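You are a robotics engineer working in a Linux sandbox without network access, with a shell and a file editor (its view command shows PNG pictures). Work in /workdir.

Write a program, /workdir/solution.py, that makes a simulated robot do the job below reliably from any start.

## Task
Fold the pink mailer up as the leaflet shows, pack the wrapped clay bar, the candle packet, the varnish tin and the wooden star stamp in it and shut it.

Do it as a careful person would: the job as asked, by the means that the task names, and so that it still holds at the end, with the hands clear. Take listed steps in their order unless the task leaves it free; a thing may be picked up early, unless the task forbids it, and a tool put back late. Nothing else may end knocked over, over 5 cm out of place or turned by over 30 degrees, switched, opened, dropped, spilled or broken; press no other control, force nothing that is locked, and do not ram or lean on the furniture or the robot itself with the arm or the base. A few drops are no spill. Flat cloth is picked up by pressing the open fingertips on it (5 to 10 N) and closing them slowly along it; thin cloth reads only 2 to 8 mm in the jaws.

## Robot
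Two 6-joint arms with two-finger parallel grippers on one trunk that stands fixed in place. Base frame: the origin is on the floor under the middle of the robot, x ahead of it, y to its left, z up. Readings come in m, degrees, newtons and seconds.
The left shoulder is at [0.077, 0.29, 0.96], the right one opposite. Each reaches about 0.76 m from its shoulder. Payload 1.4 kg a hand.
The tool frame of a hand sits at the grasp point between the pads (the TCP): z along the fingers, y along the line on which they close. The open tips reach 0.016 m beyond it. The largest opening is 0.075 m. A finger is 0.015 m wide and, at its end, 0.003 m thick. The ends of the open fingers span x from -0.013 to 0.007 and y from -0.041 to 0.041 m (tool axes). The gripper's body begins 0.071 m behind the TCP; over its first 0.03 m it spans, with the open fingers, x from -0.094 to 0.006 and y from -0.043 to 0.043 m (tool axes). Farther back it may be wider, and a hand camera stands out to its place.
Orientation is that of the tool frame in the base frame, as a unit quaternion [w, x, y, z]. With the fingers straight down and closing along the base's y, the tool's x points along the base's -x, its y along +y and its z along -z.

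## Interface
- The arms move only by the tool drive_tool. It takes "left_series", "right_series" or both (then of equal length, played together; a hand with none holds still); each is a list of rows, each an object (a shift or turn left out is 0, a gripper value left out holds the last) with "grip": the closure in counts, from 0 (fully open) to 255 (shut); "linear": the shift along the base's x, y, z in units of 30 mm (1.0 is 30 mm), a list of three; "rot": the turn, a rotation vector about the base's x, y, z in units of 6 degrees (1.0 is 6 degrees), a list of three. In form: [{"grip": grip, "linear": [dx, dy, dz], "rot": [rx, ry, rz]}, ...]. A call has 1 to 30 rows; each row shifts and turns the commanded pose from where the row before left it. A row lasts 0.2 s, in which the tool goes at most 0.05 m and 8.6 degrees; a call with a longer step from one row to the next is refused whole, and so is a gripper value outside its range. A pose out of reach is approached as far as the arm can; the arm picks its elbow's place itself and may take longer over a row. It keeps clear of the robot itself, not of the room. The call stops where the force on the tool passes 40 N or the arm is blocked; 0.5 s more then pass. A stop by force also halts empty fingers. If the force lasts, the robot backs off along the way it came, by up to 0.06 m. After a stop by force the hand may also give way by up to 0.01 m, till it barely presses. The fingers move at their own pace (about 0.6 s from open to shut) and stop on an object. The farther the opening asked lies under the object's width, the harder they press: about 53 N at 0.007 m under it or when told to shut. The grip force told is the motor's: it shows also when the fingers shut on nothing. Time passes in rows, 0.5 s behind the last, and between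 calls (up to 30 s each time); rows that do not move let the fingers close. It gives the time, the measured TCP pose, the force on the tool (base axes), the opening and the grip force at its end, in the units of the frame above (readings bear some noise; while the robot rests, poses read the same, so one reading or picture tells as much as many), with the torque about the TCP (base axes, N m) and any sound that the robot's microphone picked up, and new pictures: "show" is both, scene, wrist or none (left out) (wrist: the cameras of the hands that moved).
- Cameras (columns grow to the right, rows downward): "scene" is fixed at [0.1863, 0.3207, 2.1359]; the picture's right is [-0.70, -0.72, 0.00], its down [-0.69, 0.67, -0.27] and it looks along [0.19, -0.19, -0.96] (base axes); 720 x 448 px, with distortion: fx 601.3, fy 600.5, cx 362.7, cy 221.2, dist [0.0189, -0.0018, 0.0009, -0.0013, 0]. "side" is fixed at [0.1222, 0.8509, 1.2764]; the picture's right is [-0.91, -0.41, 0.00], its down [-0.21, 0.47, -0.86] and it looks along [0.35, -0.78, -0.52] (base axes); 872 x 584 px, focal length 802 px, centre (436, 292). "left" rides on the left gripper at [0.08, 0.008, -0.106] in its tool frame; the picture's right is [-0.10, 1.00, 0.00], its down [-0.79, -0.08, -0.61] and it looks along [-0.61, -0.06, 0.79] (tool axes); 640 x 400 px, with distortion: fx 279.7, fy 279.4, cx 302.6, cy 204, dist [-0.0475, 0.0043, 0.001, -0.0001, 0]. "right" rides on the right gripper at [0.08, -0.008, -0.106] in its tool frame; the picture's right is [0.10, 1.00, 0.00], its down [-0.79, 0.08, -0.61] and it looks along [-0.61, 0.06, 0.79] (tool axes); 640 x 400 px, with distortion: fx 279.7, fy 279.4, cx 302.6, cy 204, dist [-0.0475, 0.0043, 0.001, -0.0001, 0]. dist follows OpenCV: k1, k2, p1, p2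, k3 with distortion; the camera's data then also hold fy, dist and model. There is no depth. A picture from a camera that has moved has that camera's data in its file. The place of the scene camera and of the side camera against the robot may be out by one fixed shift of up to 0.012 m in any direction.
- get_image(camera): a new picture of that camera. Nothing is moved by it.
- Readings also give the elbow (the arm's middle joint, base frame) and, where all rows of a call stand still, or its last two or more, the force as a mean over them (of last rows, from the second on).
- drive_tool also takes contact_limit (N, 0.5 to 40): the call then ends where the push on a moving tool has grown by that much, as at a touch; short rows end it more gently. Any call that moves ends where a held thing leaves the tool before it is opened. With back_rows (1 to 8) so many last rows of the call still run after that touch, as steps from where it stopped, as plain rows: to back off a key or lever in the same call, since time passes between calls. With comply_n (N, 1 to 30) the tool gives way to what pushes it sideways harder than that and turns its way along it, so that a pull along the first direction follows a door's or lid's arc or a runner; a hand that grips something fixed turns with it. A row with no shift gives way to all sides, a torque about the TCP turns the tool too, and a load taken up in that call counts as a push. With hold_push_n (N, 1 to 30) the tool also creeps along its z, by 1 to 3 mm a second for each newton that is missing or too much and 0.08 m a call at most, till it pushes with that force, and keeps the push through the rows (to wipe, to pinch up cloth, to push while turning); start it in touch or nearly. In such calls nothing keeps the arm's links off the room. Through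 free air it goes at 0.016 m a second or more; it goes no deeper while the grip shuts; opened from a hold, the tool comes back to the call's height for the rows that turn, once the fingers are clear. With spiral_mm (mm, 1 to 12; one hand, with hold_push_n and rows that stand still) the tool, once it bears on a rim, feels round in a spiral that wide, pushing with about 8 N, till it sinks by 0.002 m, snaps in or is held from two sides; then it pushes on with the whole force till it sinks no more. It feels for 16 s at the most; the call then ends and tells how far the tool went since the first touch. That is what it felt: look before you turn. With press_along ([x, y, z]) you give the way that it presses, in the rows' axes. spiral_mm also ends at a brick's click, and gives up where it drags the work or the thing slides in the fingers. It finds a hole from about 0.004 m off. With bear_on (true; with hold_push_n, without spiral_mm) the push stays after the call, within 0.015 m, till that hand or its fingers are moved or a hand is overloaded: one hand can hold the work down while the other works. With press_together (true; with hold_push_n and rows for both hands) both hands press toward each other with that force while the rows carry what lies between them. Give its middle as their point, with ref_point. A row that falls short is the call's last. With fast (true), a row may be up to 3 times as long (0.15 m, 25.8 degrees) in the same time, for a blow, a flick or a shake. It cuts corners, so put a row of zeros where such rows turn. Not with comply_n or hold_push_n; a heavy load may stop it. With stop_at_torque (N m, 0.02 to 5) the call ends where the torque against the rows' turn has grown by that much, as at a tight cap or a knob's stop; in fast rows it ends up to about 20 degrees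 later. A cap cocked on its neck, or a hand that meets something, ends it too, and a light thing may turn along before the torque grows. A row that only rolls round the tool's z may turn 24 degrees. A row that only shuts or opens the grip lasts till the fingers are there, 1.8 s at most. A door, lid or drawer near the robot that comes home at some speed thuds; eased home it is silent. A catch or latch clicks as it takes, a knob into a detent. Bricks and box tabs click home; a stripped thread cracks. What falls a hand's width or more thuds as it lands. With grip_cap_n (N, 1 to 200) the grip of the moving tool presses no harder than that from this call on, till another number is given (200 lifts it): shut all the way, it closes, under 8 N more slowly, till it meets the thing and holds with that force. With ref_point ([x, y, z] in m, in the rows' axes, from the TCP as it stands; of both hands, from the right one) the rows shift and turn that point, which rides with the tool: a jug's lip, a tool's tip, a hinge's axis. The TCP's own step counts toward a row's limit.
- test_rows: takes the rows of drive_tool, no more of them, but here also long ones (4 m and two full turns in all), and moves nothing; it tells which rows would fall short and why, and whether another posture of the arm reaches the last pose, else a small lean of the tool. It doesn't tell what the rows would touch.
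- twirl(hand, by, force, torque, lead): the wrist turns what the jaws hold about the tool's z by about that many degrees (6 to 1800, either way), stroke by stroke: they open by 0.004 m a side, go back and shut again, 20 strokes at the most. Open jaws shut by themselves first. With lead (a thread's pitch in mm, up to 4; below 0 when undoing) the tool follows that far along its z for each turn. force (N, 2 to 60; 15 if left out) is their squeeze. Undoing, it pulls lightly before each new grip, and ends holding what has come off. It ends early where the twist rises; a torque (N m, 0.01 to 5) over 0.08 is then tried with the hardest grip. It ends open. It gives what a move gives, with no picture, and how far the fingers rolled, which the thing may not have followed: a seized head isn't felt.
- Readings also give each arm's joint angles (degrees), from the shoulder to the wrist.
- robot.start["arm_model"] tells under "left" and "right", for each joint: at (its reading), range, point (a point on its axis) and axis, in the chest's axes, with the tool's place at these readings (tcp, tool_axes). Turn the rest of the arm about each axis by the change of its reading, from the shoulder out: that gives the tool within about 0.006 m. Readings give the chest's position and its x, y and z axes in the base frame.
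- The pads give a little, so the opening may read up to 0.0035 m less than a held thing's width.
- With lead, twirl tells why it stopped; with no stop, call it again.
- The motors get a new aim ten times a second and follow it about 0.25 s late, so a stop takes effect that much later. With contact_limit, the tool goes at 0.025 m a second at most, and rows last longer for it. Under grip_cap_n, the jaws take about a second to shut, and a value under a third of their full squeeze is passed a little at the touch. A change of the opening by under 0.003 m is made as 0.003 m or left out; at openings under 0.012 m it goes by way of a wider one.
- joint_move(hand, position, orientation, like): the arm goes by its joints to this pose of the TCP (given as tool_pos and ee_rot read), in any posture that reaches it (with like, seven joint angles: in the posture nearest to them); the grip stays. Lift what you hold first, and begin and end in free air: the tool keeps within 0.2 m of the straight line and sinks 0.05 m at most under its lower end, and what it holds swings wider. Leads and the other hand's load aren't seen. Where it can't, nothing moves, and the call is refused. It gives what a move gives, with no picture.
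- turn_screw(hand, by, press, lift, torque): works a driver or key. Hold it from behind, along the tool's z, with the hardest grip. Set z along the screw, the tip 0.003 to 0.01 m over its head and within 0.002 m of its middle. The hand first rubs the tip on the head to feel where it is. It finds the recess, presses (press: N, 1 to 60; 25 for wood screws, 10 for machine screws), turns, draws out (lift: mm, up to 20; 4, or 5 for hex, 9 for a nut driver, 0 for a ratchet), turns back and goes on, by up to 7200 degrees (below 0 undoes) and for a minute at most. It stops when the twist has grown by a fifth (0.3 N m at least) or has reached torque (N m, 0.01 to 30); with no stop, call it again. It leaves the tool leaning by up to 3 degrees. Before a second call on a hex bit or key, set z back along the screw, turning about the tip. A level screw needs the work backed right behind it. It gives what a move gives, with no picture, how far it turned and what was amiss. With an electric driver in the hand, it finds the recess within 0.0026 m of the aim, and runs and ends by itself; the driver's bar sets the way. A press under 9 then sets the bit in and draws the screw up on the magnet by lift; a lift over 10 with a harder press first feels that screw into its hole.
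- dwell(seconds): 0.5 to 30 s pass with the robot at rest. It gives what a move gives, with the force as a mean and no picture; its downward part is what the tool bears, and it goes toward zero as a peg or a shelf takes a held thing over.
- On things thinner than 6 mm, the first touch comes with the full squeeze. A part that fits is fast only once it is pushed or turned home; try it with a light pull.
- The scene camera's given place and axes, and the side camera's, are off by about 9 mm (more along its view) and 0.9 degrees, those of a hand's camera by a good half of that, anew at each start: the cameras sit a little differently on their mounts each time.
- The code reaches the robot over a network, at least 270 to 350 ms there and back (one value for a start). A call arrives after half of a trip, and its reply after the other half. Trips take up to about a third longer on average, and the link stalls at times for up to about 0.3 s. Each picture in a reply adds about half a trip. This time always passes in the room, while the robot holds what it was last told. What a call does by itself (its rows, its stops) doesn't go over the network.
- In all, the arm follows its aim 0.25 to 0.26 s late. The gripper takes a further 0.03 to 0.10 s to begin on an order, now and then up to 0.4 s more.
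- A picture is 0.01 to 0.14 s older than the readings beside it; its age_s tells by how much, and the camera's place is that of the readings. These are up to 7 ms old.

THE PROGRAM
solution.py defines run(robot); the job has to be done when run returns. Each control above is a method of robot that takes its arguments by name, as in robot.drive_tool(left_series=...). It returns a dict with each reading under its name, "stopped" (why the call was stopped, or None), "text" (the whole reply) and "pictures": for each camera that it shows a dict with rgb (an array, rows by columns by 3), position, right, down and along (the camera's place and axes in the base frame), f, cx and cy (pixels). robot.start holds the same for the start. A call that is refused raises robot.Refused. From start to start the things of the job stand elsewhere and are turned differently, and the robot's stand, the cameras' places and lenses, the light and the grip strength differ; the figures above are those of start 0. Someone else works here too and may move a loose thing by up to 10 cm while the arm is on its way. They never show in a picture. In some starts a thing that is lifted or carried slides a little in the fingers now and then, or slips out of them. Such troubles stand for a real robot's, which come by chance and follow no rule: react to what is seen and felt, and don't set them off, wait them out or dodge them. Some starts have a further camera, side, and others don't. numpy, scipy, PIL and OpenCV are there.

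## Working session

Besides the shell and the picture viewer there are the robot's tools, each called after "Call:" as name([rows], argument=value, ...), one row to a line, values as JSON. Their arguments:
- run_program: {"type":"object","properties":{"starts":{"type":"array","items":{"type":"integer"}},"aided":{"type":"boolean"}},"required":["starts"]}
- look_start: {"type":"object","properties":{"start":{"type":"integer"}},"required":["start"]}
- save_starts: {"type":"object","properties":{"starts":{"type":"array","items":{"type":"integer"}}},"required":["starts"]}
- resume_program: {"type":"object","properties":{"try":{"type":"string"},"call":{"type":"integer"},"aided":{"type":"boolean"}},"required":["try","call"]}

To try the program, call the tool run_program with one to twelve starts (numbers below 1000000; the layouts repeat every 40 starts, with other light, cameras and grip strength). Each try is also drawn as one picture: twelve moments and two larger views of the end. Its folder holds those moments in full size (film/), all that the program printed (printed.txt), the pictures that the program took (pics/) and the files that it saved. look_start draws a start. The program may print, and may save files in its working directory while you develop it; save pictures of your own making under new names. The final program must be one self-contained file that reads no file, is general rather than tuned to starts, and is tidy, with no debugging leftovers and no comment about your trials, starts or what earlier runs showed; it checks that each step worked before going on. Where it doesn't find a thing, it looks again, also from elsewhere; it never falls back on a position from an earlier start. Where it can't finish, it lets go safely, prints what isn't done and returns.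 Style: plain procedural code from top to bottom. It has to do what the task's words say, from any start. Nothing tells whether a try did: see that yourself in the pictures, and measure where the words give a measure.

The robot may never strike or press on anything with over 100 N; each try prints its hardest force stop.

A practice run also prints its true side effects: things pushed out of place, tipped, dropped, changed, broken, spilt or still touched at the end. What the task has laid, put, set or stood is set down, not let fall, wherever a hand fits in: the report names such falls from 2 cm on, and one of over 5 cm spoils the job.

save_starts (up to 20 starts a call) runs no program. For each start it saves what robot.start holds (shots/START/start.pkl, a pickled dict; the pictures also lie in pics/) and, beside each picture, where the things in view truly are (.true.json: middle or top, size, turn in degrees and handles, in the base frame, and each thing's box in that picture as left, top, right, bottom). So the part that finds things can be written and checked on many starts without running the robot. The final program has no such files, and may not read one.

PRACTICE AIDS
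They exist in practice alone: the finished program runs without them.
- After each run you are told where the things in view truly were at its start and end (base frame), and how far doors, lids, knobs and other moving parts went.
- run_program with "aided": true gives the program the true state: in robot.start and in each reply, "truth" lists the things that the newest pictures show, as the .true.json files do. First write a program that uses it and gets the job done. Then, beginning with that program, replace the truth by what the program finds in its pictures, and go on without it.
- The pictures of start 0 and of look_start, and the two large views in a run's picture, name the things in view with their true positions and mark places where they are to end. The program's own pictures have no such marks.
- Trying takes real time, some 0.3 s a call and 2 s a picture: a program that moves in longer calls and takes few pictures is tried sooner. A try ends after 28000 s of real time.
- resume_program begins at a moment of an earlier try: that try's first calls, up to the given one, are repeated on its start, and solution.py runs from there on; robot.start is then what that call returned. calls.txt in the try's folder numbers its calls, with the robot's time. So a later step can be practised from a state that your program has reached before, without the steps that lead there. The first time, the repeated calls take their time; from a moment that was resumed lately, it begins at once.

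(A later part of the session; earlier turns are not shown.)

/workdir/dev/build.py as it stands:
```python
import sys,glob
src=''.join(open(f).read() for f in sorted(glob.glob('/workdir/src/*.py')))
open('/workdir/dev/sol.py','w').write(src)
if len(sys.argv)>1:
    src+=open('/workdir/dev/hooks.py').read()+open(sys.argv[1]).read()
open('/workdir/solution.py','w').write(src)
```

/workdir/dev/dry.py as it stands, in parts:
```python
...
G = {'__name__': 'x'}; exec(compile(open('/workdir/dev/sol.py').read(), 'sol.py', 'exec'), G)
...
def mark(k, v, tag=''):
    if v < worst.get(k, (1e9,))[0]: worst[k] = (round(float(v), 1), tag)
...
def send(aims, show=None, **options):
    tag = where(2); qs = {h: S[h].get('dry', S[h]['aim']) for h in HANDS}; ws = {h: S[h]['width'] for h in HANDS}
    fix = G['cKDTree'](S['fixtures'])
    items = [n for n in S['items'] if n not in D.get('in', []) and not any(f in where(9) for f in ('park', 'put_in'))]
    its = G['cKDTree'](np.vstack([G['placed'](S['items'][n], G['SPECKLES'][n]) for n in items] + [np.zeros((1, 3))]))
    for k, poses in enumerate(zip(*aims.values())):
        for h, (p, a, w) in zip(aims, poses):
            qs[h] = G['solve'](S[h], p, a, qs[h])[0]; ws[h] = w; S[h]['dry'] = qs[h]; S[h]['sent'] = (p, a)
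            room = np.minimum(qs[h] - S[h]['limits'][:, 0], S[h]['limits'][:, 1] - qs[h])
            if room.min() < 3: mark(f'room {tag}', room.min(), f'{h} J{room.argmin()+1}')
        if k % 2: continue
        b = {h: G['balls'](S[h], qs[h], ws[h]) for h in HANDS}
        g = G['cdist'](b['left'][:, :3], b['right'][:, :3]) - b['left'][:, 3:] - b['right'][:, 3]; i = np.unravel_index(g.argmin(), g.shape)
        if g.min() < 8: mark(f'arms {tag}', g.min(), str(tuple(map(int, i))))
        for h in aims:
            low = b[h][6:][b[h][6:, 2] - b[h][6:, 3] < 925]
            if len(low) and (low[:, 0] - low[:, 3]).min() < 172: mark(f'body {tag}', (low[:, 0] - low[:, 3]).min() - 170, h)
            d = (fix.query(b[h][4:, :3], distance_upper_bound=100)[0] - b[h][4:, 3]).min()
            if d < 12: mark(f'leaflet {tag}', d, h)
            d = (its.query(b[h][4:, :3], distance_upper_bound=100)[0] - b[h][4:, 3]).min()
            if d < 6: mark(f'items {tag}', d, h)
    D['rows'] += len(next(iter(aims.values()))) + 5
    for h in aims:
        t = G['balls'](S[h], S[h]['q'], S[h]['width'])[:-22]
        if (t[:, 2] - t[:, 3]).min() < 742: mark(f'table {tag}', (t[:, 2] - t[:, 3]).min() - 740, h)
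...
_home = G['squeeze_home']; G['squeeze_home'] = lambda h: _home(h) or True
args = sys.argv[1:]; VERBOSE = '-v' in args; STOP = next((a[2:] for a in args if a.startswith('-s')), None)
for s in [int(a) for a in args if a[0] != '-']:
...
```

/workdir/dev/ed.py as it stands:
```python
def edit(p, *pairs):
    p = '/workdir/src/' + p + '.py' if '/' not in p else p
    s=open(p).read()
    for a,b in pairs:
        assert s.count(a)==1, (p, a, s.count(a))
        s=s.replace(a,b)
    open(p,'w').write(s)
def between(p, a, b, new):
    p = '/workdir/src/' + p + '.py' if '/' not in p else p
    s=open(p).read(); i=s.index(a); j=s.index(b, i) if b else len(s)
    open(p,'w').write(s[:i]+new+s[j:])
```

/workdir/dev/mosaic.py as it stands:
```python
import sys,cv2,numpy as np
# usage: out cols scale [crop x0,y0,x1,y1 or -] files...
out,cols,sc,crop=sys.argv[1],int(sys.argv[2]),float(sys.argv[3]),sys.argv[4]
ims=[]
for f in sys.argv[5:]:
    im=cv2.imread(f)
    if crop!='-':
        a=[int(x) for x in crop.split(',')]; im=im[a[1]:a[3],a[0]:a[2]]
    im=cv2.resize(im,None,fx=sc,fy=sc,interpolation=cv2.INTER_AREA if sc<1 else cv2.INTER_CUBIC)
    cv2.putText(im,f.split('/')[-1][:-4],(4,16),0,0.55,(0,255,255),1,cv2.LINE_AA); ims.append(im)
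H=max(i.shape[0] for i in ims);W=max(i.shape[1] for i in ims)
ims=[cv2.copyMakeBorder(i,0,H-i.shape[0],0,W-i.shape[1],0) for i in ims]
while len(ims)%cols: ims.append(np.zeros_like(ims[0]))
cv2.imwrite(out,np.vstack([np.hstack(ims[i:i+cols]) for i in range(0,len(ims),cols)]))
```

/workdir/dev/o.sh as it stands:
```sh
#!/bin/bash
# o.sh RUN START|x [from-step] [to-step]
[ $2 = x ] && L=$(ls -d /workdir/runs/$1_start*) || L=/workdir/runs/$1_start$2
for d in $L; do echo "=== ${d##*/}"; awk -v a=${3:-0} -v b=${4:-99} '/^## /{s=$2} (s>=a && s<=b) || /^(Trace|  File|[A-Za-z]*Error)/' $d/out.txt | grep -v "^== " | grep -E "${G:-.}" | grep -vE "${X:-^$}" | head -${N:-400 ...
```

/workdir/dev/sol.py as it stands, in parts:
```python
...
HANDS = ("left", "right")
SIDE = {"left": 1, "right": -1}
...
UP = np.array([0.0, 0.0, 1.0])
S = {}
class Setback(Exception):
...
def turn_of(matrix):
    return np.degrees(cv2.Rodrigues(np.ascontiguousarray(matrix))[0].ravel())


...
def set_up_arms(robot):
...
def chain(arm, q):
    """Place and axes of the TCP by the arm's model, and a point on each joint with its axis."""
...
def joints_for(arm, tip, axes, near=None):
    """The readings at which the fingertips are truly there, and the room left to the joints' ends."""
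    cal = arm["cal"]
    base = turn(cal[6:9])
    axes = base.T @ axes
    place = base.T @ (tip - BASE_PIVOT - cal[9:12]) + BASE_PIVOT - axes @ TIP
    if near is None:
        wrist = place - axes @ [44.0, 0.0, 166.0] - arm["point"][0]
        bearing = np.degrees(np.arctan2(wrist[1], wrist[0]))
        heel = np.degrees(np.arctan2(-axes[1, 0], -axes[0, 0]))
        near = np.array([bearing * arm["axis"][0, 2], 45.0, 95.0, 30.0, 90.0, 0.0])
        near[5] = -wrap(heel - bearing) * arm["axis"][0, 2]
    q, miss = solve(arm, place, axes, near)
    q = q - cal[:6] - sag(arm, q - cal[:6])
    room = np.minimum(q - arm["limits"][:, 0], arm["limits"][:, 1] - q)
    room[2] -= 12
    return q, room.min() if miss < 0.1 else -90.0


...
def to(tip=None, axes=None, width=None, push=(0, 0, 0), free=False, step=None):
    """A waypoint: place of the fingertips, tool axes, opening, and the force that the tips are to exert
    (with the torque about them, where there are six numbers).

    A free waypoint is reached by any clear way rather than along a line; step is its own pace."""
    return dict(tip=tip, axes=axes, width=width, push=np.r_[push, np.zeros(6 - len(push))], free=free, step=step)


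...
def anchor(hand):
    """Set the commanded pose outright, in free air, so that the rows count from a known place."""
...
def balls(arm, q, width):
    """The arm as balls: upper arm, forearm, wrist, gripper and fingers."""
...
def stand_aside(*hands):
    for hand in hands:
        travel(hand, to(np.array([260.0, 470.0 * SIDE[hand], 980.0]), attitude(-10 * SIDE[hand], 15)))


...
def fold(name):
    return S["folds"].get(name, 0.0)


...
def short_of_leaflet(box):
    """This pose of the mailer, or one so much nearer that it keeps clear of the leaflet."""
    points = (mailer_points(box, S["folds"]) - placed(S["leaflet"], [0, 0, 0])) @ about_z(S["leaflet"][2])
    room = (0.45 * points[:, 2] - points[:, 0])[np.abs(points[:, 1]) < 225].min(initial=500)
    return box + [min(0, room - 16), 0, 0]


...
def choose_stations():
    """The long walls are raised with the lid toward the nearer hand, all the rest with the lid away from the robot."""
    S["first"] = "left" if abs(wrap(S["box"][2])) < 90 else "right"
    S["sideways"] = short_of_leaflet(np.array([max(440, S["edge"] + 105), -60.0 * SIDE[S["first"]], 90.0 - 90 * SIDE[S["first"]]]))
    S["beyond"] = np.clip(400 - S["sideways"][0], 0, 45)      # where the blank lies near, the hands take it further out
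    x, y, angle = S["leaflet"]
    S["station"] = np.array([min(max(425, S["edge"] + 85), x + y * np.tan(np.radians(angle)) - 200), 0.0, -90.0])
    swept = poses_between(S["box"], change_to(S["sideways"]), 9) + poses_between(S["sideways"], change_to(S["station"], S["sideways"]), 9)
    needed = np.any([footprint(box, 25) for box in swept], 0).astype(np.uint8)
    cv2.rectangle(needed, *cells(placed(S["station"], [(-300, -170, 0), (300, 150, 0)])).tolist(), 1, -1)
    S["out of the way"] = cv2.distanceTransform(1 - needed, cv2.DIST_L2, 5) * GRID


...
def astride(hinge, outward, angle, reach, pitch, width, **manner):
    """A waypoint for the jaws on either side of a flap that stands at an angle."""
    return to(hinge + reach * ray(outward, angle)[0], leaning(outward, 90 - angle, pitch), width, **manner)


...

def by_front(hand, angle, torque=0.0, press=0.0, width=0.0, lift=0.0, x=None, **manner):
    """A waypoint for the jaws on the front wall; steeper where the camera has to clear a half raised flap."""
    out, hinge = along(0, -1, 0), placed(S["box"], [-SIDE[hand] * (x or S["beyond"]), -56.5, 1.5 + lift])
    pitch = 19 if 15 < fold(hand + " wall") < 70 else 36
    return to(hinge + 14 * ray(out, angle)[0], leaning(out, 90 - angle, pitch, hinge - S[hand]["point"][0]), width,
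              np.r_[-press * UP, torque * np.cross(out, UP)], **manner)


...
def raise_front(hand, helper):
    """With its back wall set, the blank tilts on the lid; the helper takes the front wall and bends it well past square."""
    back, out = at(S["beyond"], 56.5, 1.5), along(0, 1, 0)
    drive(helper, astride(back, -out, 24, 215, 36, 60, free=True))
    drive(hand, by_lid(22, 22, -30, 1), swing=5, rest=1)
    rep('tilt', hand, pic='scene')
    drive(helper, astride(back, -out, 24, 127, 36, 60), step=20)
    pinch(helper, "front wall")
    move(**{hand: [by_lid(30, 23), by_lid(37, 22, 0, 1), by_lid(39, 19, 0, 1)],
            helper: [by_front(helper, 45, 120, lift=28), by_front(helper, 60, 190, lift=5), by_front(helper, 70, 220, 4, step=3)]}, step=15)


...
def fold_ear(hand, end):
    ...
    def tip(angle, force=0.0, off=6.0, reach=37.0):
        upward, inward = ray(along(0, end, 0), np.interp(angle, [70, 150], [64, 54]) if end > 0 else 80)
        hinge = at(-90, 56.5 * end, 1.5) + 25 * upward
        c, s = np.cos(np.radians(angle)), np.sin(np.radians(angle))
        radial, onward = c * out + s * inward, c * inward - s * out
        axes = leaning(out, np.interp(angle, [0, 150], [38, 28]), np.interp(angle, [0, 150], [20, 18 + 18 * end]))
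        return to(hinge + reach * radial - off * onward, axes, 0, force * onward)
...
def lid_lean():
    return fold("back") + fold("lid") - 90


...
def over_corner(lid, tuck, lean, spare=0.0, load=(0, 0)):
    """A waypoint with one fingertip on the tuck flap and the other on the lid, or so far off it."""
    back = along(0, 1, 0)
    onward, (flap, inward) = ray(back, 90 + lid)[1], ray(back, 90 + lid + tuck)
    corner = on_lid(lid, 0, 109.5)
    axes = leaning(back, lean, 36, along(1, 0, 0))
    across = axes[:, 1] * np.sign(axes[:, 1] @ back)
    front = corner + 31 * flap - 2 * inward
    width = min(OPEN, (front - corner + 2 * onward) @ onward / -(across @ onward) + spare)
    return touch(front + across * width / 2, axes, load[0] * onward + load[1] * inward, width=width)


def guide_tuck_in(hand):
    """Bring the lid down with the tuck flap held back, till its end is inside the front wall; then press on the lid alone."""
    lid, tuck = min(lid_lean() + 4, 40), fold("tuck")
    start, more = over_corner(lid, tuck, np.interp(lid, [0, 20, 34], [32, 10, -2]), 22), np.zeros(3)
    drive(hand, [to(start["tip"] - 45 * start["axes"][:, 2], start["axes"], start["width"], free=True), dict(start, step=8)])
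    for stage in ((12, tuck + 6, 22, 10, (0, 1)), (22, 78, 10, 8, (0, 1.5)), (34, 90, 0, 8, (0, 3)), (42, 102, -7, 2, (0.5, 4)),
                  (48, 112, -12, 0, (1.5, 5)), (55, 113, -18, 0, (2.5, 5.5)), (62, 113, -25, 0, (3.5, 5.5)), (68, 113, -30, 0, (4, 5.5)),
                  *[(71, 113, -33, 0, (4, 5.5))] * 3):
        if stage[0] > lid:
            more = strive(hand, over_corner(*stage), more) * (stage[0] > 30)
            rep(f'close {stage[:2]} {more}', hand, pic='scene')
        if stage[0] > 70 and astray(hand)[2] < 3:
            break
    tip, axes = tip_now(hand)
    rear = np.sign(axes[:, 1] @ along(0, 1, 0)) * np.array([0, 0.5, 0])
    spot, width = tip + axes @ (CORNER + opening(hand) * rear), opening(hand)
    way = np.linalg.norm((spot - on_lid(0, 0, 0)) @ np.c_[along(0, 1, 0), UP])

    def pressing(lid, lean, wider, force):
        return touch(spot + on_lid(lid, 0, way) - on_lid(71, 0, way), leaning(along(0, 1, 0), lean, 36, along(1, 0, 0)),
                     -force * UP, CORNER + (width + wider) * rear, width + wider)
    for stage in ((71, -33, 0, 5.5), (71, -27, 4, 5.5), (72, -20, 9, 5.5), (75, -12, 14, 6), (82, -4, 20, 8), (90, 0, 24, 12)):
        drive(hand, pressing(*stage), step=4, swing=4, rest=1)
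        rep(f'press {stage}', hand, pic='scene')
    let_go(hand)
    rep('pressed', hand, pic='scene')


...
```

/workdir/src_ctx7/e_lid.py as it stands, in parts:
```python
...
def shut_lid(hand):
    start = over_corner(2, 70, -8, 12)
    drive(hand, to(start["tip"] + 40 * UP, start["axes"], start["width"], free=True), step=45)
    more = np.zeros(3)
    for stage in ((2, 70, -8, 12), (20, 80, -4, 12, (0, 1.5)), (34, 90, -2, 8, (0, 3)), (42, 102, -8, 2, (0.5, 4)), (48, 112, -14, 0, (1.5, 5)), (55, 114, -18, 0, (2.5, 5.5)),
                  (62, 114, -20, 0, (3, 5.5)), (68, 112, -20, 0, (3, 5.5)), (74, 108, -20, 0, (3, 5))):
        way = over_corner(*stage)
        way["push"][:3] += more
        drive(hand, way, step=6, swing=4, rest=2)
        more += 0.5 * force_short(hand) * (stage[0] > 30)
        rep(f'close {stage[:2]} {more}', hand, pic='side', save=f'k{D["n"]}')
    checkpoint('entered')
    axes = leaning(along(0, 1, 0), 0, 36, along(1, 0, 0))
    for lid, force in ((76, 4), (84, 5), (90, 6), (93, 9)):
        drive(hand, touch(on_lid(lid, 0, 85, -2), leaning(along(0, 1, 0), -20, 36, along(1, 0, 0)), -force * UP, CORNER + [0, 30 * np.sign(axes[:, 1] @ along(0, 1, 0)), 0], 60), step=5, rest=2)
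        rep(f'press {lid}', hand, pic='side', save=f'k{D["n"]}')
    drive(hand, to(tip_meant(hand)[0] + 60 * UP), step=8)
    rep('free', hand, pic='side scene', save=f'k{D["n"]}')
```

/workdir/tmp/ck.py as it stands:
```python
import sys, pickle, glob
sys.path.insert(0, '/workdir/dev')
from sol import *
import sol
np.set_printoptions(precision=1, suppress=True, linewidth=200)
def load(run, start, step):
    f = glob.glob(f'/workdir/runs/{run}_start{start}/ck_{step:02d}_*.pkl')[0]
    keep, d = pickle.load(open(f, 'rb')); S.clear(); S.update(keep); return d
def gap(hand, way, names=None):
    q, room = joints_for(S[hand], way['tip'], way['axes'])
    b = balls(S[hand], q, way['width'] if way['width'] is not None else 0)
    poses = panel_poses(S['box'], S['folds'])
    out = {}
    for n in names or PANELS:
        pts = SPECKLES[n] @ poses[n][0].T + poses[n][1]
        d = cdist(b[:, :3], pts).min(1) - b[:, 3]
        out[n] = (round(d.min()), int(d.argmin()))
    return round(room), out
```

```bash
cd /workdir && export OMP_NUM_THREADS=1 && python3 - <<'EOF'
import sys; sys.path.insert(0,'dev')
from ed import *
edit('e_lid', ('''    lid, tuck = min(lid_lean() + 4, 40), fold("tuck")
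    start, more = over_corner(lid, tuck, np.interp(lid, [0, 20, 34], [32, 10, -2]), 22), np.zeros(3)''',
'''    lid = min(lid_lean(), 40)
    start, more = over_corner(lid, fold("tuck"), np.interp(lid, [-5, 34], [-12, -2]), 24), np.zeros(3)'''),
('''    for stage in ((12, tuck + 6, 22, 10, (0, 1)), (22, 78, 10, 8, (0, 1.5)), (34, 90, 0, 8, (0, 3)), (42, 102, -7, 2, (0.5, 4)),''',
'''    for stage in ((8, 76, -7, 20, (0, 1.5)), (20, 84, -4, 14, (0, 2)), (34, 92, -2, 8, (0, 3)), (42, 102, -7, 2, (0.5, 4)),'''),
('''to(start["tip"] - 45 * start["axes"][:, 2], start["axes"]''', '''to(start["tip"] + 40 * UP, start["axes"]'''),
('''    front = corner + 31 * flap - 2 * inward''', '''    front = corner + np.interp(lid, [0, 34], [23, 31]) * flap - 2 * inward'''))
EOF
python3 dev/build.py; G='inspect' dev/o.sh 083 x 16 16 | cut -c1-170 | grep -v "^===" | sed 's/.*||//' | grep LW;  G='inspect' dev/o.sh 081 x 16 16 | cut -c1-170 | tail -2; timeout 500 python3 dev/dry.py 11 10 24  2>&1 | cut -c1-200
```

```text
 [422.5 -2.9 -69.9] F=90 LID=-4 TK=57 LW=104 RFE=90 RBE=90 RO=90 RT=88 RI=91 RW=100
 [425.4 0 -69.6] F=90 TK=54 LW=104 RFE=90 RBE=90 RO=90 RT=88 RI=91 RW=100
 [416.1 -3 -70.8] F=90 LID=-4 TK=66 LW=104 RFE=90 RBE=90 RO=90 RT=89 RI=91 RW=100
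 [418.7 -7.3 -69.9] F=90 LID=-6 TK=63 LW=104 RFE=90 RBE=90 RO=90 RT=86 RI=94 RW=100
=== 081_start0
[610] inspect v35 err[0.3 0.2 -0.2] TK+22 RFE-9 RT-15 RI-8 || [455.9 25.1 -65.3] F=90 LID=37 TK=71 LT=87 LW=103 RFE=90 RO=90 RT=83 RI=96 RW=100 SUBST
11 box [ 493. -138.   87.] edge 300 B [440. -60.   0.] A 425.0 rows 4845 parks 3 slides 3 15s
10 box [449. -16. 117.] edge 250 B [440.  60. 180.] A 425.0 rows 4660 parks 2 slides 2 12s
24 box [294. -54. -72.] edge 155 B [358.8 -60.    0. ] A 396.0 rows 4699 parks 2 slides 3 16s
     body hold_at_station:1618>hold_by_front:1589 -8.1 left
     body hold_at_station:1619>shift_box:1598 0.7 left
     body fold_ear:1636>travel:564 -8.9 right
     body fold_ears:1680>fold_ear:1636 -13.1 right
     body fold_ears:1680>fold_ear:1637 1.2 right
```

```bash
cd /workdir && export OMP_NUM_THREADS=1 && python3 - <<'EOF'
import sys; sys.path.insert(0,'dev')
from ed import *
edit('dev/dry.py', ("args = sys.argv[1:];", '''_joints_for = G['joints_for']
def joints_for(arm, tip, axes, near=None):
    q, room = _joints_for(arm, tip, axes, near)
    names = [f.name for f in traceback.extract_stack()[-3:]]
    if room < 7 and ('plan_leg' in names or names[1] == 'travel'):
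        r = np.minimum(q - arm['limits'][:, 0], arm['limits'][:, 1] - q); r[2] -= 12
        at = '>'.join([f'{f.name}:{f.lineno}' for f in traceback.extract_stack() if f.filename == 'sol.py' and f.name not in ('move', 'drive', 'send', 'run', 'persist', 'plan_leg', 'leg_length', '<genexpr>', '<listcomp>', 'travel')][-2:])
        mark('REACH ' + at, room, f"{'left' if arm is S['left'] else 'right'} J{r.argmin() + 1} q={q.round()} tip={tip.round()}")
        if room > -60: room = 7
    return q, room
G['joints_for'] = joints_for
args = sys.argv[1:];'''))
EOF
timeout 500 python3 dev/dry.py 24 32 34 2>&1 | cut -c1-200; python3 - <<'EOF'
import sys; sys.path.insert(0,'/workdir/tmp')
from ck import *
load('083', 24, 6)
print(S['left']['limits'].T, S['leaflet'], S['edge'])
EOF
dev/o.sh 083 24 6 6 | head -30 | cut -c1-200; dev/o.sh 083 32 7 7 | head -12 | cut -c1-260
```

```text
24 box [294. -54. -72.] edge 155 B [358.8 -60.    0. ] A 396.0 rows 4699 parks 2 slides 3 14s
     body hold_at_station:1618>hold_by_front:1589 -8.1 left
     body hold_at_station:1619>shift_box:1598 0.7 left
     body fold_ear:1636>travel:564 -8.9 right
     REACH fold_ears:1680>fold_ear:1636 6.6 right J3 q=[ 11.  17. 156. -26.  60.  27.] tip=[ 299. -142.  765.]
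     body fold_ears:1680>fold_ear:1636 -13.1 right
     body fold_ears:1680>fold_ear:1637 1.2 right
     REACH fold_lid_flaps:1897>bend_tuck:1850 5.4 right J4 q=[ 24.  41. 136. -83.  59. -86.] tip=[508. -40. 885.]
     REACH fold_lid_flaps:1897>bend_tuck:1853 6.6 right J3 q=[ 32.  17. 156. -74.  66. -80.] tip=[412. -40. 920.]
     REACH fold_lid_flaps:1904>leave_tuck:1860 6.6 right J3 q=[ 32.  17. 156. -74.  66. -80.] tip=[412. -40. 919.]
     REACH fold_lid_flaps:1904>leave_tuck:1861 6.6 right J3 q=[ 32.  17. 156. -74.  66. -80.] tip=[412. -40. 919.]
     REACH fold_lid_flaps:1904>leave_tuck:1862 0.0 right J3 q=[ 17.  13. 163. -75.  51. -84.] tip=[ 412. -110.  919.]
32 box [ 361. -179.   -6.] edge 170 B [366.2 -60.    0. ] A 399.0 rows 4569 parks 2 slides 1 13s
     body hold_at_station:1618>hold_by_front:1589 -3.1 left
     body fold_ear:1636>travel:564 -5.4 right
     body fold_ears:1680>fold_ear:1636 -9.6 right
     REACH fold_lid_flaps:1897>bend_tuck:1850 6.0 right J4 q=[ 23.  41. 135. -82.  58. -86.] tip=[511. -40. 885.]
     REACH fold_lid_flaps:1904>leave_tuck:1862 0.8 right J3 q=[ 17.  13. 162. -74.  51. -84.] tip=[ 416. -110.  919.]
34 box [ 398. -140.  112.] edge 180 B [332.2  60.  180. ] A 385.0 rows 4697 parks 2 slides 2 14s
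     body lay_blank:2030>slide_blank:1422 -1.8 left
     REACH take_lid:1494>scoop:1451 0.1 right J3 q=[ 10.   5. 163. -26.  80.  25.] tip=[ 320. -207.  770.]
     body <genexpr>:1494>scoop:1451 -6.2 right
     REACH take_lid:1494>scoop:1457 -3.7 right J3 q=[ -9.  18. 167. -48.  47.  29.] tip=[ 320. -201.  792.]
     body <genexpr>:1494>scoop:1457 -16.4 right
     REACH raise_long_walls:1519>take_lid:1496 -4.2 right J3 q=[ -7.  12. 167. -46.  47.  33.] tip=[ 322. -188.  811.]
     body raise_long_walls:1519>take_lid:1496 -11.5 right
     REACH raise_long_walls:1519>take_lid:1498 1.8 right J3 q=[ -2.  -1. 161. -27.  51.  36.] tip=[ 335. -173.  848.]
     REACH raise_long_walls:1525>raise_front:1506 5.8 right J3 q=[ -2.  30. 157. -61.  41.  46.] tip=[ 361. -153.  809.]
     REACH raise_long_walls:1525>raise_front:1510 5.7 right J3 q=[ -4.  35. 157. -70.  37.  51.] tip=[ 361. -153.  813.]
     REACH raise_long_walls:1534 5.4 right J3 q=[ -2.  33. 158. -68.  39.  51.] tip=[ 362. -148.  817.]
     body hold_by_front:1585>travel:564 -16.7 right
     body hold_at_station:1618>hold_by_front:1585 -16.3 right
     body hold_by_front:1586>pinch:1338 -11.4 right
     body hold_at_station:1618>hold_by_front:1589 -32.6 right
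     body hold_at_station:1619>shift_box:1598 -24.8 right
     body hold_at_station:1619>shift_box:1602 0.0 right
     body fold_ear:1636>travel:564 -19.8 left
     REACH fold_ears:1680>fold_ear:1636 4.1 left J3 q=[ 11.  15. 159. -25.  59.  26.] tip=[288. 147. 767.]
     body fold_ears:1680>fold_ear:1636 -24.0 left
     REACH fold_ears:1680>fold_ear:1637 5.9 left J3 q=[ 14.  18. 157. -29.  61.  30.] tip=[296. 131. 761.]
     body fold_ears:1680>fold_ear:1637 -9.5 left
     body lock_side:1793>clamp_ears:1720 1.9 right
     body put_in:1281>pick_up:1206 1.6 left
     body put_in:1281>pick_up:1207 0.9 left
     REACH fold_lid_flaps:1897>bend_tuck:1850 3.5 right J4 q=[ 25.  40. 139. -84.  59. -86.] tip=[497. -40. 885.]
     REACH fold_lid_flaps:1897>bend_tuck:1853 4.5 right J3 q=[ 33.  16. 159. -75.  67. -80.] tip=[401. -40. 920.]
     REACH fold_lid_flaps:1904>leave_tuck:1860 4.5 right J3 q=[ 33.  16. 159. -75.  67. -80.] tip=[401. -40. 919.]
     REACH fold_lid_flaps:1904>leave_tuck:1861 4.5 right J3 q=[ 33.  16. 159. -75.  67. -80.] tip=[401. -40. 919.]
     REACH fold_lid_flaps:1904>leave_tuck:1862 -2.4 right J3 q=[ 18.  11. 165. -76.  52. -84.] tip=[ 401. -110.  919.]
[[-148.  -88.    2.  -88.    2. -118.]
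 [ 173.  118.  175.   88.  178.  118.]] [587.5 -91.7  -1. ] 165.0
=== 083_start24
## 6 raise_long_walls
[104] seat |l [2 255 5] e[1 0 1] F[0 -5 -11] w49.7 | 
[106] top |l [7 250 28] e[-2 0 -2] F[-2 -2 7] w49.9 | dM[0 0 0] B=3 LID=3
[110] pinch lid |l [44 182 93] e[-1 3 -3] F[1 -3 -1] w2.3 | 
[112] back |l [42 23 157] e[-3 -15 2] F[1 -4 -4] w2.5 |r [18 -29 2] e[-8 -4 -3] F[1 4 -24] w0.0 | dM[-2 1 2] B=106 LID=-9 TK=-5
[117] tilt |l [44 200 58] e[-1 0 -1] F[0 0 1] w2.3 | dM[2 0 2] t24 B=44
Setback: a pose that the job needs is out of reach
 at raise_long_walls:1508>raise_front:1491><genexpr>:256>leg_length:235>plan_leg:229
[118] setback |l [44 200 58] e[-1 0 -1] F[0 0 1] w2.3 |r [42 -140 86] e[-3 0 -3] F[-1 -1 2] w60.5 | dM[2 0 2] t24 B=44
[124] inspect v9 NONE || [139.6 268.2 -100.3] B=48 SUBST
Setback: there is no clear way for the right arm
 at raise_long_walls:1501>hold_down:1413>travel:558
[125] setback |l [99 123 166] e[1 6 -1] F[0 0 -5] w75.0 |r [704 250 242] e[-1 -1 2] F[0 0 -1] w60.5 | dM[0 0 0] B=48
[134] inspect v10 err[-1.6 -2.7 1 ] || [139.6 268.2 -100.3] B=48
Setback: there is no clear way for the right arm
 at raise_long_walls:1501>hold_down:1413>travel:558
[135] setback |l [-111 177 166] e[1 1 -1] F[-1 0 -5] w75.0 |r [706 239 242] e[0 0 2] F[0 0 -1] w60.5 | dM[3 -1 1] B=48
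[144] inspect v11 err[-1.7 -2.8 1 ] || [139.6 268.2 -100.3] B=48
Setback: there is no clear way for the right arm
 at raise_long_walls:1501>hold_down:1413>travel:558
[145] setback |l [-112 176 166] e[0 1 -1] F[0 0 -5] w75.0 |r [706 238 241] e[0 -1 1] F[0 0 -1] w60.5 | dM[3 -1 1] B=48
Not done: raise the front and back walls; fold the right ears in; fold the left ears in; roll and lock the right wall; roll and lock the left wall; pack the clay bar; pack the candle packet; pack the 
[149] END | dM[3 -1 1] B=48
clock 362.0 cpu 38.724899818
=== 083_start32
## 7 fold_ears right
[128] pinch front wall |r [50 -59 25] e[0 0 -1] F[0 0 -2] w2.0 | 
[139] pinch front wall |l [-55 -58 23] e[-5 1 -2] F[2 0 -2] w2.0 | 
[145] inspect v9 err[3.1 -1.2 0.2] || [388 -2.4 -91.3] F=81 B=65 LFE=-5 RFE=-5
 ! 147 drive_tool right hand out of reach, approached as far as the arm can: row 2 (row 2: the arm would meet the robot's body; short by 0.007 m and 0.0 degrees)
Setback: a move was cut short: out of reach
 at fold_ears:1663>fold_ear:1619
[148] setback |l [-57 -68 17] e[0 0 0] F[0 0 -12] w2.0 |r [173 -107 61] e[0 0 0] F[-95 42 -114] w0.0 | dM[1 3 0] F=82 LFE=-5 RFE=-5
[157] inspect v10 err[-4 1.2 0.1] B-9 LID+9 || [365.9 11.3 -89.3] F=76 B=64 LID=-28 LFE=-5 SUBST
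[160] pinch front wall |l [-50 -57 25] e[0 2 0] F[0 -1 0] w2.0 | 
[166] inspect v11 err[2.2 -1.7 -0.4] || [390 -2.4 -90.3] F=81 B=63 LFE=-5 RFE=-5
```

```bash
cd /workdir && python3 - <<'EOF'
import json,glob
for f in sorted(glob.glob('shots/34/pics/*scene.true.json')):
    d=json.load(open(f)); d=d if isinstance(d,list) else d.get('things',d)
    for t in d:
        if 'mailer ' not in t['name']: print(str(t)[:330])
EOF
python3 dev/mosaic.py tmp/m.png 2 1.3 - shots/34/pics/000_scene.png shots/24/pics/000_scene.png; ls shots/34/pics shots/24/pics
```

```text
{'name': 'pink mailer', 'centre': [0.398, -0.14, 0.741], 'size': [0.186, 0.113, 0.003], 'yaw': 112.0, 'tilt': 0, 'foot_top_z': [0.74, 0.743], 'box': [302, 149, 385, 251]}
{'name': 'wrapped clay bar', 'centre': [0.228, 0.063, 0.749], 'size': [0.062, 0.04, 0.018], 'yaw': 17.0, 'tilt': 0, 'foot_top_z': [0.74, 0.758], 'box': [275, 307, 315, 345]}
{'name': 'candle packet', 'centre': [0.425, 0.251, 0.749], 'size': [0.06, 0.03, 0.018], 'yaw': 96.0, 'tilt': 0, 'foot_top_z': [0.74, 0.758], 'box': [135, 278, 173, 312]}
{'name': 'varnish tin', 'centre': [0.399, -0.43, 0.749], 'size': [0.039, 0.039, 0.019], 'yaw': 113.0, 'tilt': 0, 'foot_top_z': [0.74, 0.759], 'box': [442, 123, 462, 134]}
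{'name': 'wooden star stamp', 'centre': [0.258, -0.416, 0.749], 'size': [0.034, 0.034, 0.018], 'yaw': 106.0, 'tilt': 0, 'foot_top_z': [0.74, 0.758], 'box': [476, 168, 500, 192]}
shots/24/pics:
000_left.json
000_left.png
000_left.true.json
000_right.json
000_right.png
000_right.true.json
000_scene.json
000_scene.png
000_scene.true.json
000_side.json
000_side.png
000_side.true.json

shots/34/pics:
000_left.json
000_left.png
000_left.true.json
000_right.json
000_right.png
000_right.true.json
000_scene.json
000_scene.png
000_scene.true.json
000_side.json
000_side.png
000_side.true.json
```

View /workdir/tmp/m.png

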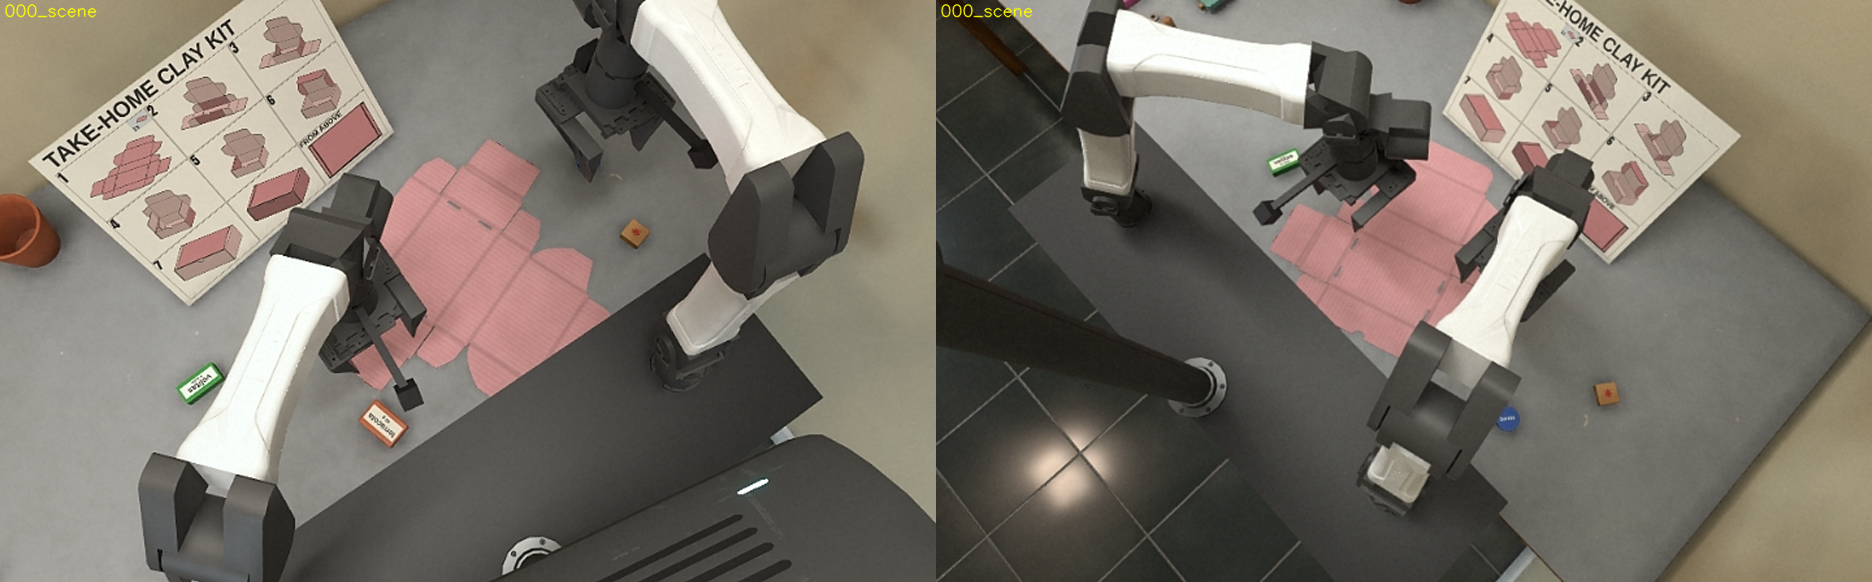

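```bash
cd /workdir && export OMP_NUM_THREADS=1 && cat > dev/e4.py <<'EOF'
def run(robot):
    sys.stdout = open('out.txt', 'w', buffering=1)
    set_up_arms(robot)
    for hand in HANDS: anchor(hand)
    stand_aside(*HANDS)
    def test(hand, q):
        arm = S[hand]; place, axes = chain(arm, np.array(q, float))[:2]
        rows = [dict(linear=((place - arm['sent'][0]) / 30).tolist(), rot=(turn_of(axes @ arm['sent'][1].T) / 6).tolist())]
        t = robot.test_rows(**{hand + '_series': rows})['text']
        b = balls(arm, np.array(q, float), 0)[6:]; low = b[b[:, 2] - b[:, 3] < 925]
        print(hand, q, 'body %.0f' % ((low[:, 0] - low[:, 3]).min() - 170 if len(low) else 99), '|', t.replace('\n', ' ')[:170])
    for j3 in (163, 167, 171, 174):
        test('right', [18, 11, j3, -76, 52, -84])
        test('right', [-2, 33, j3, -68, 39, 51])
        test('right', [-7, 12, j3, -46, 47, 33])
        test('right', [-9, 18, j3, -48, 47, 29])
        test('right', [10, 5, j3, -26, 80, 25])
    for j3 in (150, 153, 156, 159):
        test('right', [11, 17, j3, -26, 60, 27])
EOF
python3 dev/build.py dev/e4.py
```

```text
(no output)
```

Call:
run_program(starts=[34], aided=true)

```text
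start 34: the program ran to its end; ended at 18 s after 28 calls; force stops 0; side effects: none; picture: runs/087_start34/film.png
truly, at the start (base frame, m): pink mailer middle [0.398, -0.14, 0.741], turned 112.0 degrees; wrapped clay bar middle [0.228, 0.063, 0.749], turned 17.0 degrees; pink mailer inside top [0.394, -0.141, 0.743], turned 112.0 degrees; candle packet middle [0.425, 0.251, 0.749], turned 96.0 degrees; varnish tin middle [0.399, -0.43, 0.749], turned 113.0 degrees; wooden star stamp middle [0.258, -0.416, 0.749], turned 106.0 degrees; pink mailer right inner wall middle [0.328, 0.035, 0.741], turned to 0.0 degrees (shut 90.0, open 0.0); pink mailer right wall top middle [0.34, 0.005, 0.741], turned to 0.0 degrees (shut 90.0, open 0.0); pink mailer right back ear middle [0.277, -0.064, 0.741], turned to 0.0 degrees (shut 90.0, open 0.0); pink mailer right outer wall middle [0.352, -0.026, 0.741], turned to -0.0 degrees (shut 90.0, open 0.0); pink mailer right lid wing middle [0.2, -0.107, 0.741], turned to 0.0 degrees (shut 90.0, open 0.0); pink mailer right front ear middle [0.434, -0.002, 0.741], turned to -0.0 degrees (shut 90.0, open 0.0); pink mailer left lid wing middle [0.277, -0.299, 0.741], turned to 0.0 degrees (shut 90.0, open 0.0); pink mailer back wall middle [0.318, -0.172, 0.741], turned to -0.0 degrees (shut 90.0, open 0.0); pink mailer left back ear middle [0.361, -0.278, 0.741], turned to 0.0 degrees (shut 90.0, open 0.0); pink mailer lid middle [0.239, -0.203, 0.741], turned to -0.0 degrees (shut 90.0, open 0.0)
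truly, at the end (base frame, m): pink mailer middle [0.398, -0.14, 0.741], turned 112.0 degrees; wrapped clay bar middle [0.228, 0.063, 0.749], turned 17.0 degrees; pink mailer inside top [0.394, -0.141, 0.743], turned 112.0 degrees; candle packet middle [0.425, 0.251, 0.749], turned 96.0 degrees; varnish tin middle [0.399, -0.43, 0.749], turned 113.0 degrees; wooden star stamp middle [0.258, -0.416, 0.749], turned 106.0 degrees; pink mailer left lid wing middle [0.277, -0.299, 0.741], turned to 0.0 degrees (shut 90.0, open 0.0); pink mailer left back ear middle [0.361, -0.278, 0.741], turned to 0.0 degrees (shut 90.0, open 0.0); pink mailer tuck flap middle [0.164, -0.233, 0.741], turned to -0.0 degrees (shut 90.0, open 0.0); pink mailer left inner wall middle [0.467, -0.315, 0.741], turned to 0.0 degrees (shut 90.0, open 0.0); pink mailer lid middle [0.239, -0.203, 0.741], turned to -0.0 degrees (shut 90.0, open 0.0); pink mailer left wall top middle [0.455, -0.285, 0.741], turned to 0.0 degrees (shut 90.0, open 0.0); pink mailer left outer wall middle [0.443, -0.254, 0.741], turned to -0.0 degrees (shut 90.0, open 0.0); pink mailer back wall middle [0.318, -0.172, 0.741], turned to -0.0 degrees (shut 90.0, open 0.0); pink mailer left front ear middle [0.519, -0.215, 0.741], turned to -0.0 degrees (shut 90.0, open 0.0); pink mailer right lid wing middle [0.2, -0.107, 0.741], turned to 0.0 degrees (shut 90.0, open 0.0)
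truly, parts that move: pink mailer right inner wall turns from 90 (shut) to 0 (open) degrees: 0 at the start, 0 to 0 on the way, 0 at the end; pink mailer right wall top turns from 90 (shut) to 0 (open) degrees: 0 at the start, 0 to 0 on the way, 0 at the end; pink mailer right back ear turns from 90 (shut) to 0 (open) degrees: 0 at the start, 0 to 0 on the way, 0 at the end; pink mailer right outer wall turns from 90 (shut) to 0 (open) degrees: -0 at the start, -0 to -0 on the way, -0 at the end; pink mailer right lid wing turns from 90 (shut) to 0 (open) degrees: 0 at the start, 0 to 0 on the way, 0 at the end; pink mailer right front ear turns from 90 (shut) to 0 (open) degrees: -0 at the start, -0 to -0 on the way, -0 at the end; pink mailer left lid wing turns from 90 (shut) to 0 (open) degrees: 0 at the start, 0 to 0 on the way, 0 at the end; pink mailer back wall turns from 90 (shut) to 0 (open) degrees: -0 at the start, -0 to -0 on the way, -0 at the end
```

```bash
cd /workdir && cat runs/087_start34/out.txt | cut -c1-210
```

```text
right [18, 11, 163, -76, 52, -84] body 98 | every row is in reach
right [-2, 33, 163, -68, 39, 51] body 7 | every row is in reach
right [-7, 12, 163, -46, 47, 33] body 22 | every row is in reach
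right [-9, 18, 163, -48, 47, 29] body 17 | every row is in reach
right [10, 5, 163, -26, 80, 25] body -7 | right hand would fall short: row 1 (row 1: the arm would meet the robot's body; short by 0.049 m and 5.0 degrees; no clear posture reaches the last pose from here; it d
right [18, 11, 167, -76, 52, -84] body 55 | every row is in reach
right [-2, 33, 167, -68, 39, 51] body -16 | right hand would fall short: row 1 (row 1: the arm would meet the robot's body; short by 0.043 m and 8.0 degrees; no clear posture reaches the last pose from here; it
right [-7, 12, 167, -46, 47, 33] body -3 | right hand would fall short: row 1 (row 1: the arm would meet the robot's body; short by 0.035 m and 6.0 degrees; no clear posture reaches the last pose from here; it 
right [-9, 18, 167, -48, 47, 29] body -8 | right hand would fall short: row 1 (row 1: the arm would meet the robot's body; short by 0.057 m and 10.0 degrees; no clear posture reaches the last pose from here; it
right [10, 5, 167, -26, 80, 25] body -34 | right hand would fall short: row 1 (row 1: the arm would meet the robot's body; short by 0.062 m and 6.0 degrees; no clear posture reaches the last pose from here; it 
right [18, 11, 171, -76, 52, -84] body 38 | every row is in reach
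right [-2, 33, 171, -68, 39, 51] body -39 | right hand would fall short: row 1 (row 1: the arm would meet the robot's body; short by 0.039 m and 8.0 degrees; no clear posture reaches the last pose from here; it
right [-7, 12, 171, -46, 47, 33] body -28 | right hand would fall short: row 1 (row 1: the arm would meet the robot's body; short by 0.041 m and 7.0 degrees; no clear posture reaches the last pose from here; it
right [-9, 18, 171, -48, 47, 29] body -34 | right hand would fall short: row 1 (row 1: the arm would meet the robot's body; short by 0.06 m and 10.0 degrees; no clear posture reaches the last pose from here; it
right [10, 5, 171, -26, 80, 25] body -61 | right hand would fall short: row 1 (row 1: the arm would meet the robot's body; short by 0.067 m and 6.0 degrees; no clear posture reaches the last pose from here; it 
right [18, 11, 174, -76, 52, -84] body -8 | right hand would fall short: row 1 (row 1: joint 3 at its end (1 is at the shoulder); short by 0.047 m and 16.0 degrees; another posture of the arm reaches the last p
right [-2, 33, 174, -68, 39, 51] body -56 | right hand would fall short: row 1 (row 1: the arm would meet the robot's body; short by 0.167 m and 32.0 degrees; no clear posture reaches the last pose from here; i
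right [-7, 12, 174, -46, 47, 33] body -47 | right hand would fall short: row 1 (row 1: the arm would meet the robot's body; short by 0.043 m and 8.0 degrees; no clear posture reaches the last pose from here; it
right [-9, 18, 174, -48, 47, 29] body -53 | right hand would fall short: row 1 (row 1: the arm would meet the robot's body; short by 0.06 m and 10.0 degrees; no clear posture reaches the last pose from here; it
right [10, 5, 174, -26, 80, 25] body -81 | right hand would fall short: row 1 (row 1: the arm would meet the robot's body; short by 0.159 m and 13.0 degrees; no clear posture reaches the last pose from here)
right [11, 17, 150, -26, 60, 27] body 34 | every row is in reach
right [11, 17, 153, -26, 60, 27] body 15 | every row is in reach
right [11, 17, 156, -26, 60, 27] body -4 | right hand would fall short: row 1 (row 1: the arm would meet the robot's body; short by 0.044 m and 5.0 degrees; no clear posture reaches the last pose from here; it 
right [11, 17, 159, -26, 60, 27] body -23 | right hand would fall short: row 1 (row 1: the arm would meet the robot's body; short by 0.061 m and 6.0 degrees; no clear posture reaches the last pose from here; it
```

```bash
cd /workdir && export OMP_NUM_THREADS=1 && python3 - <<'EOF'
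import sys; sys.path.insert(0,'dev')
from ed import *
edit('a_core', ("    room[2] -= 12\n", "    room[2] -= 4\n"))
edit('dev/dry.py', ("r[2] -= 12", "r[2] -= 4"), ("if len(low) and (low[:, 0] - low[:, 3]).min() < 172:", "if len(low) and (low[:, 0] - low[:, 3]).min() < 182:"))
edit('d_fold', ('''    S["sideways"] = short_of_leaflet(np.array([max(440, S["edge"] + 105), -60.0 * SIDE[S["first"]], 90.0 - 90 * SIDE[S["first"]]]))
    S["beyond"] = np.clip(400 - S["sideways"][0], 0, 45)      # where the blank lies near, the hands take it further out
''', '''    sideways = np.array([max(440, S["edge"] + 105), -60.0 * SIDE[S["first"]], 90.0 - 90 * SIDE[S["first"]]])
    # Where the leaflet leaves little room, the lid points further out and the hands work more upright.
    S["cramped"] = np.clip((420 - short_of_leaflet(sideways)[0]) / 85, 0, 1)
    S["sideways"] = short_of_leaflet(sideways - [0, 0, 10 * S["cramped"] * SIDE[S["first"]]])
    S["beyond"] = 48 * S["cramped"]
'''),
("x + y * np.tan(np.radians(angle)) - 200)", "x + y * np.tan(np.radians(angle)) - 190)"),
('''    pitch = 19 if 15 < fold(hand + " wall") < 70 else 36
''', '''    pitch = 19 if 15 < fold(hand + " wall") < 70 else front_pitch()
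'''),
('''def by_front(''', '''def front_pitch():
    return 36 - 16 * S["cramped"]


def by_front('''),
("astride(back, -out, 24, 215, 36, 60, free=True)", "astride(back, -out, 24, 215, front_pitch(), 60, free=True)"),
("astride(back, -out, 24, 127, 36, 60)", "astride(back, -out, 24, 127, front_pitch(), 60)"),
("np.interp(angle, [0, 150], [20, 18 + 18 * end])", "np.interp(angle, [0, 150], [20 - 16 * S[\"cramped\"] * (end < 0), 18 + 18 * end])"))
EOF
python3 dev/build.py; timeout 500 python3 dev/dry.py 24 32 34 2>&1 | cut -c1-200
```

```text
24 box [294. -54. -72.] edge 155 B [356.6 -60.   -7.2] A 406.0 rows 4641 parks 2 slides 2 14s
     body lay_blank:2037>slide_blank:1425 8.9 right
     REACH raise_long_walls:1537 2.5 right J4 q=[ 48.  74.  54.  86. 138.  60.] tip=[ 382. -110.  750.]
32 box [ 361. -179.   -6.] edge 170 B [365.4 -60.   -6.3] A 409.0 rows 4566 parks 2 slides 1 15s
34 box [ 398. -140.  112.] edge 180 B [334.9  60.  190. ] A 395.0 rows 4737 parks 2 slides 3 13s
     body lay_blank:2037>slide_blank:1425 11.4 left
     body raise_long_walls:1525>hold_down:1432 4.3 left
     REACH raise_long_walls:1537 -3.2 left J4 q=[ 47.  76.  49.  91. 135.  62.] tip=[374. 110. 750.]
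     room raise_long_walls:1537 2.0 left J4
     REACH raise_long_walls:1540 6.2 left J4 q=[ 46.  70.  59.  82. 133.  59.] tip=[374. 111. 751.]
     body hold_at_station:1625>hold_by_front:1592 11.7 right
     body hold_at_station:1625>hold_by_front:1596 4.2 right
     body hold_at_station:1626>shift_box:1605 9.6 right
     body lock_side:1800>clamp_ears:1727 10.3 right
     body pick_up:1192>travel:564 7.8 left
     body put_in:1281>pick_up:1206 5.9 left
     body put_in:1281>pick_up:1207 9.1 left
     body put_in:1281>pick_up:1210 9.2 left
     body put_in:1281>pick_up:1211 9.0 left
     REACH fold_lid_flaps:1904>bend_tuck:1857 5.2 right J4 q=[ 24.  41. 136. -83.  59. -86.] tip=[507. -40. 885.]
```

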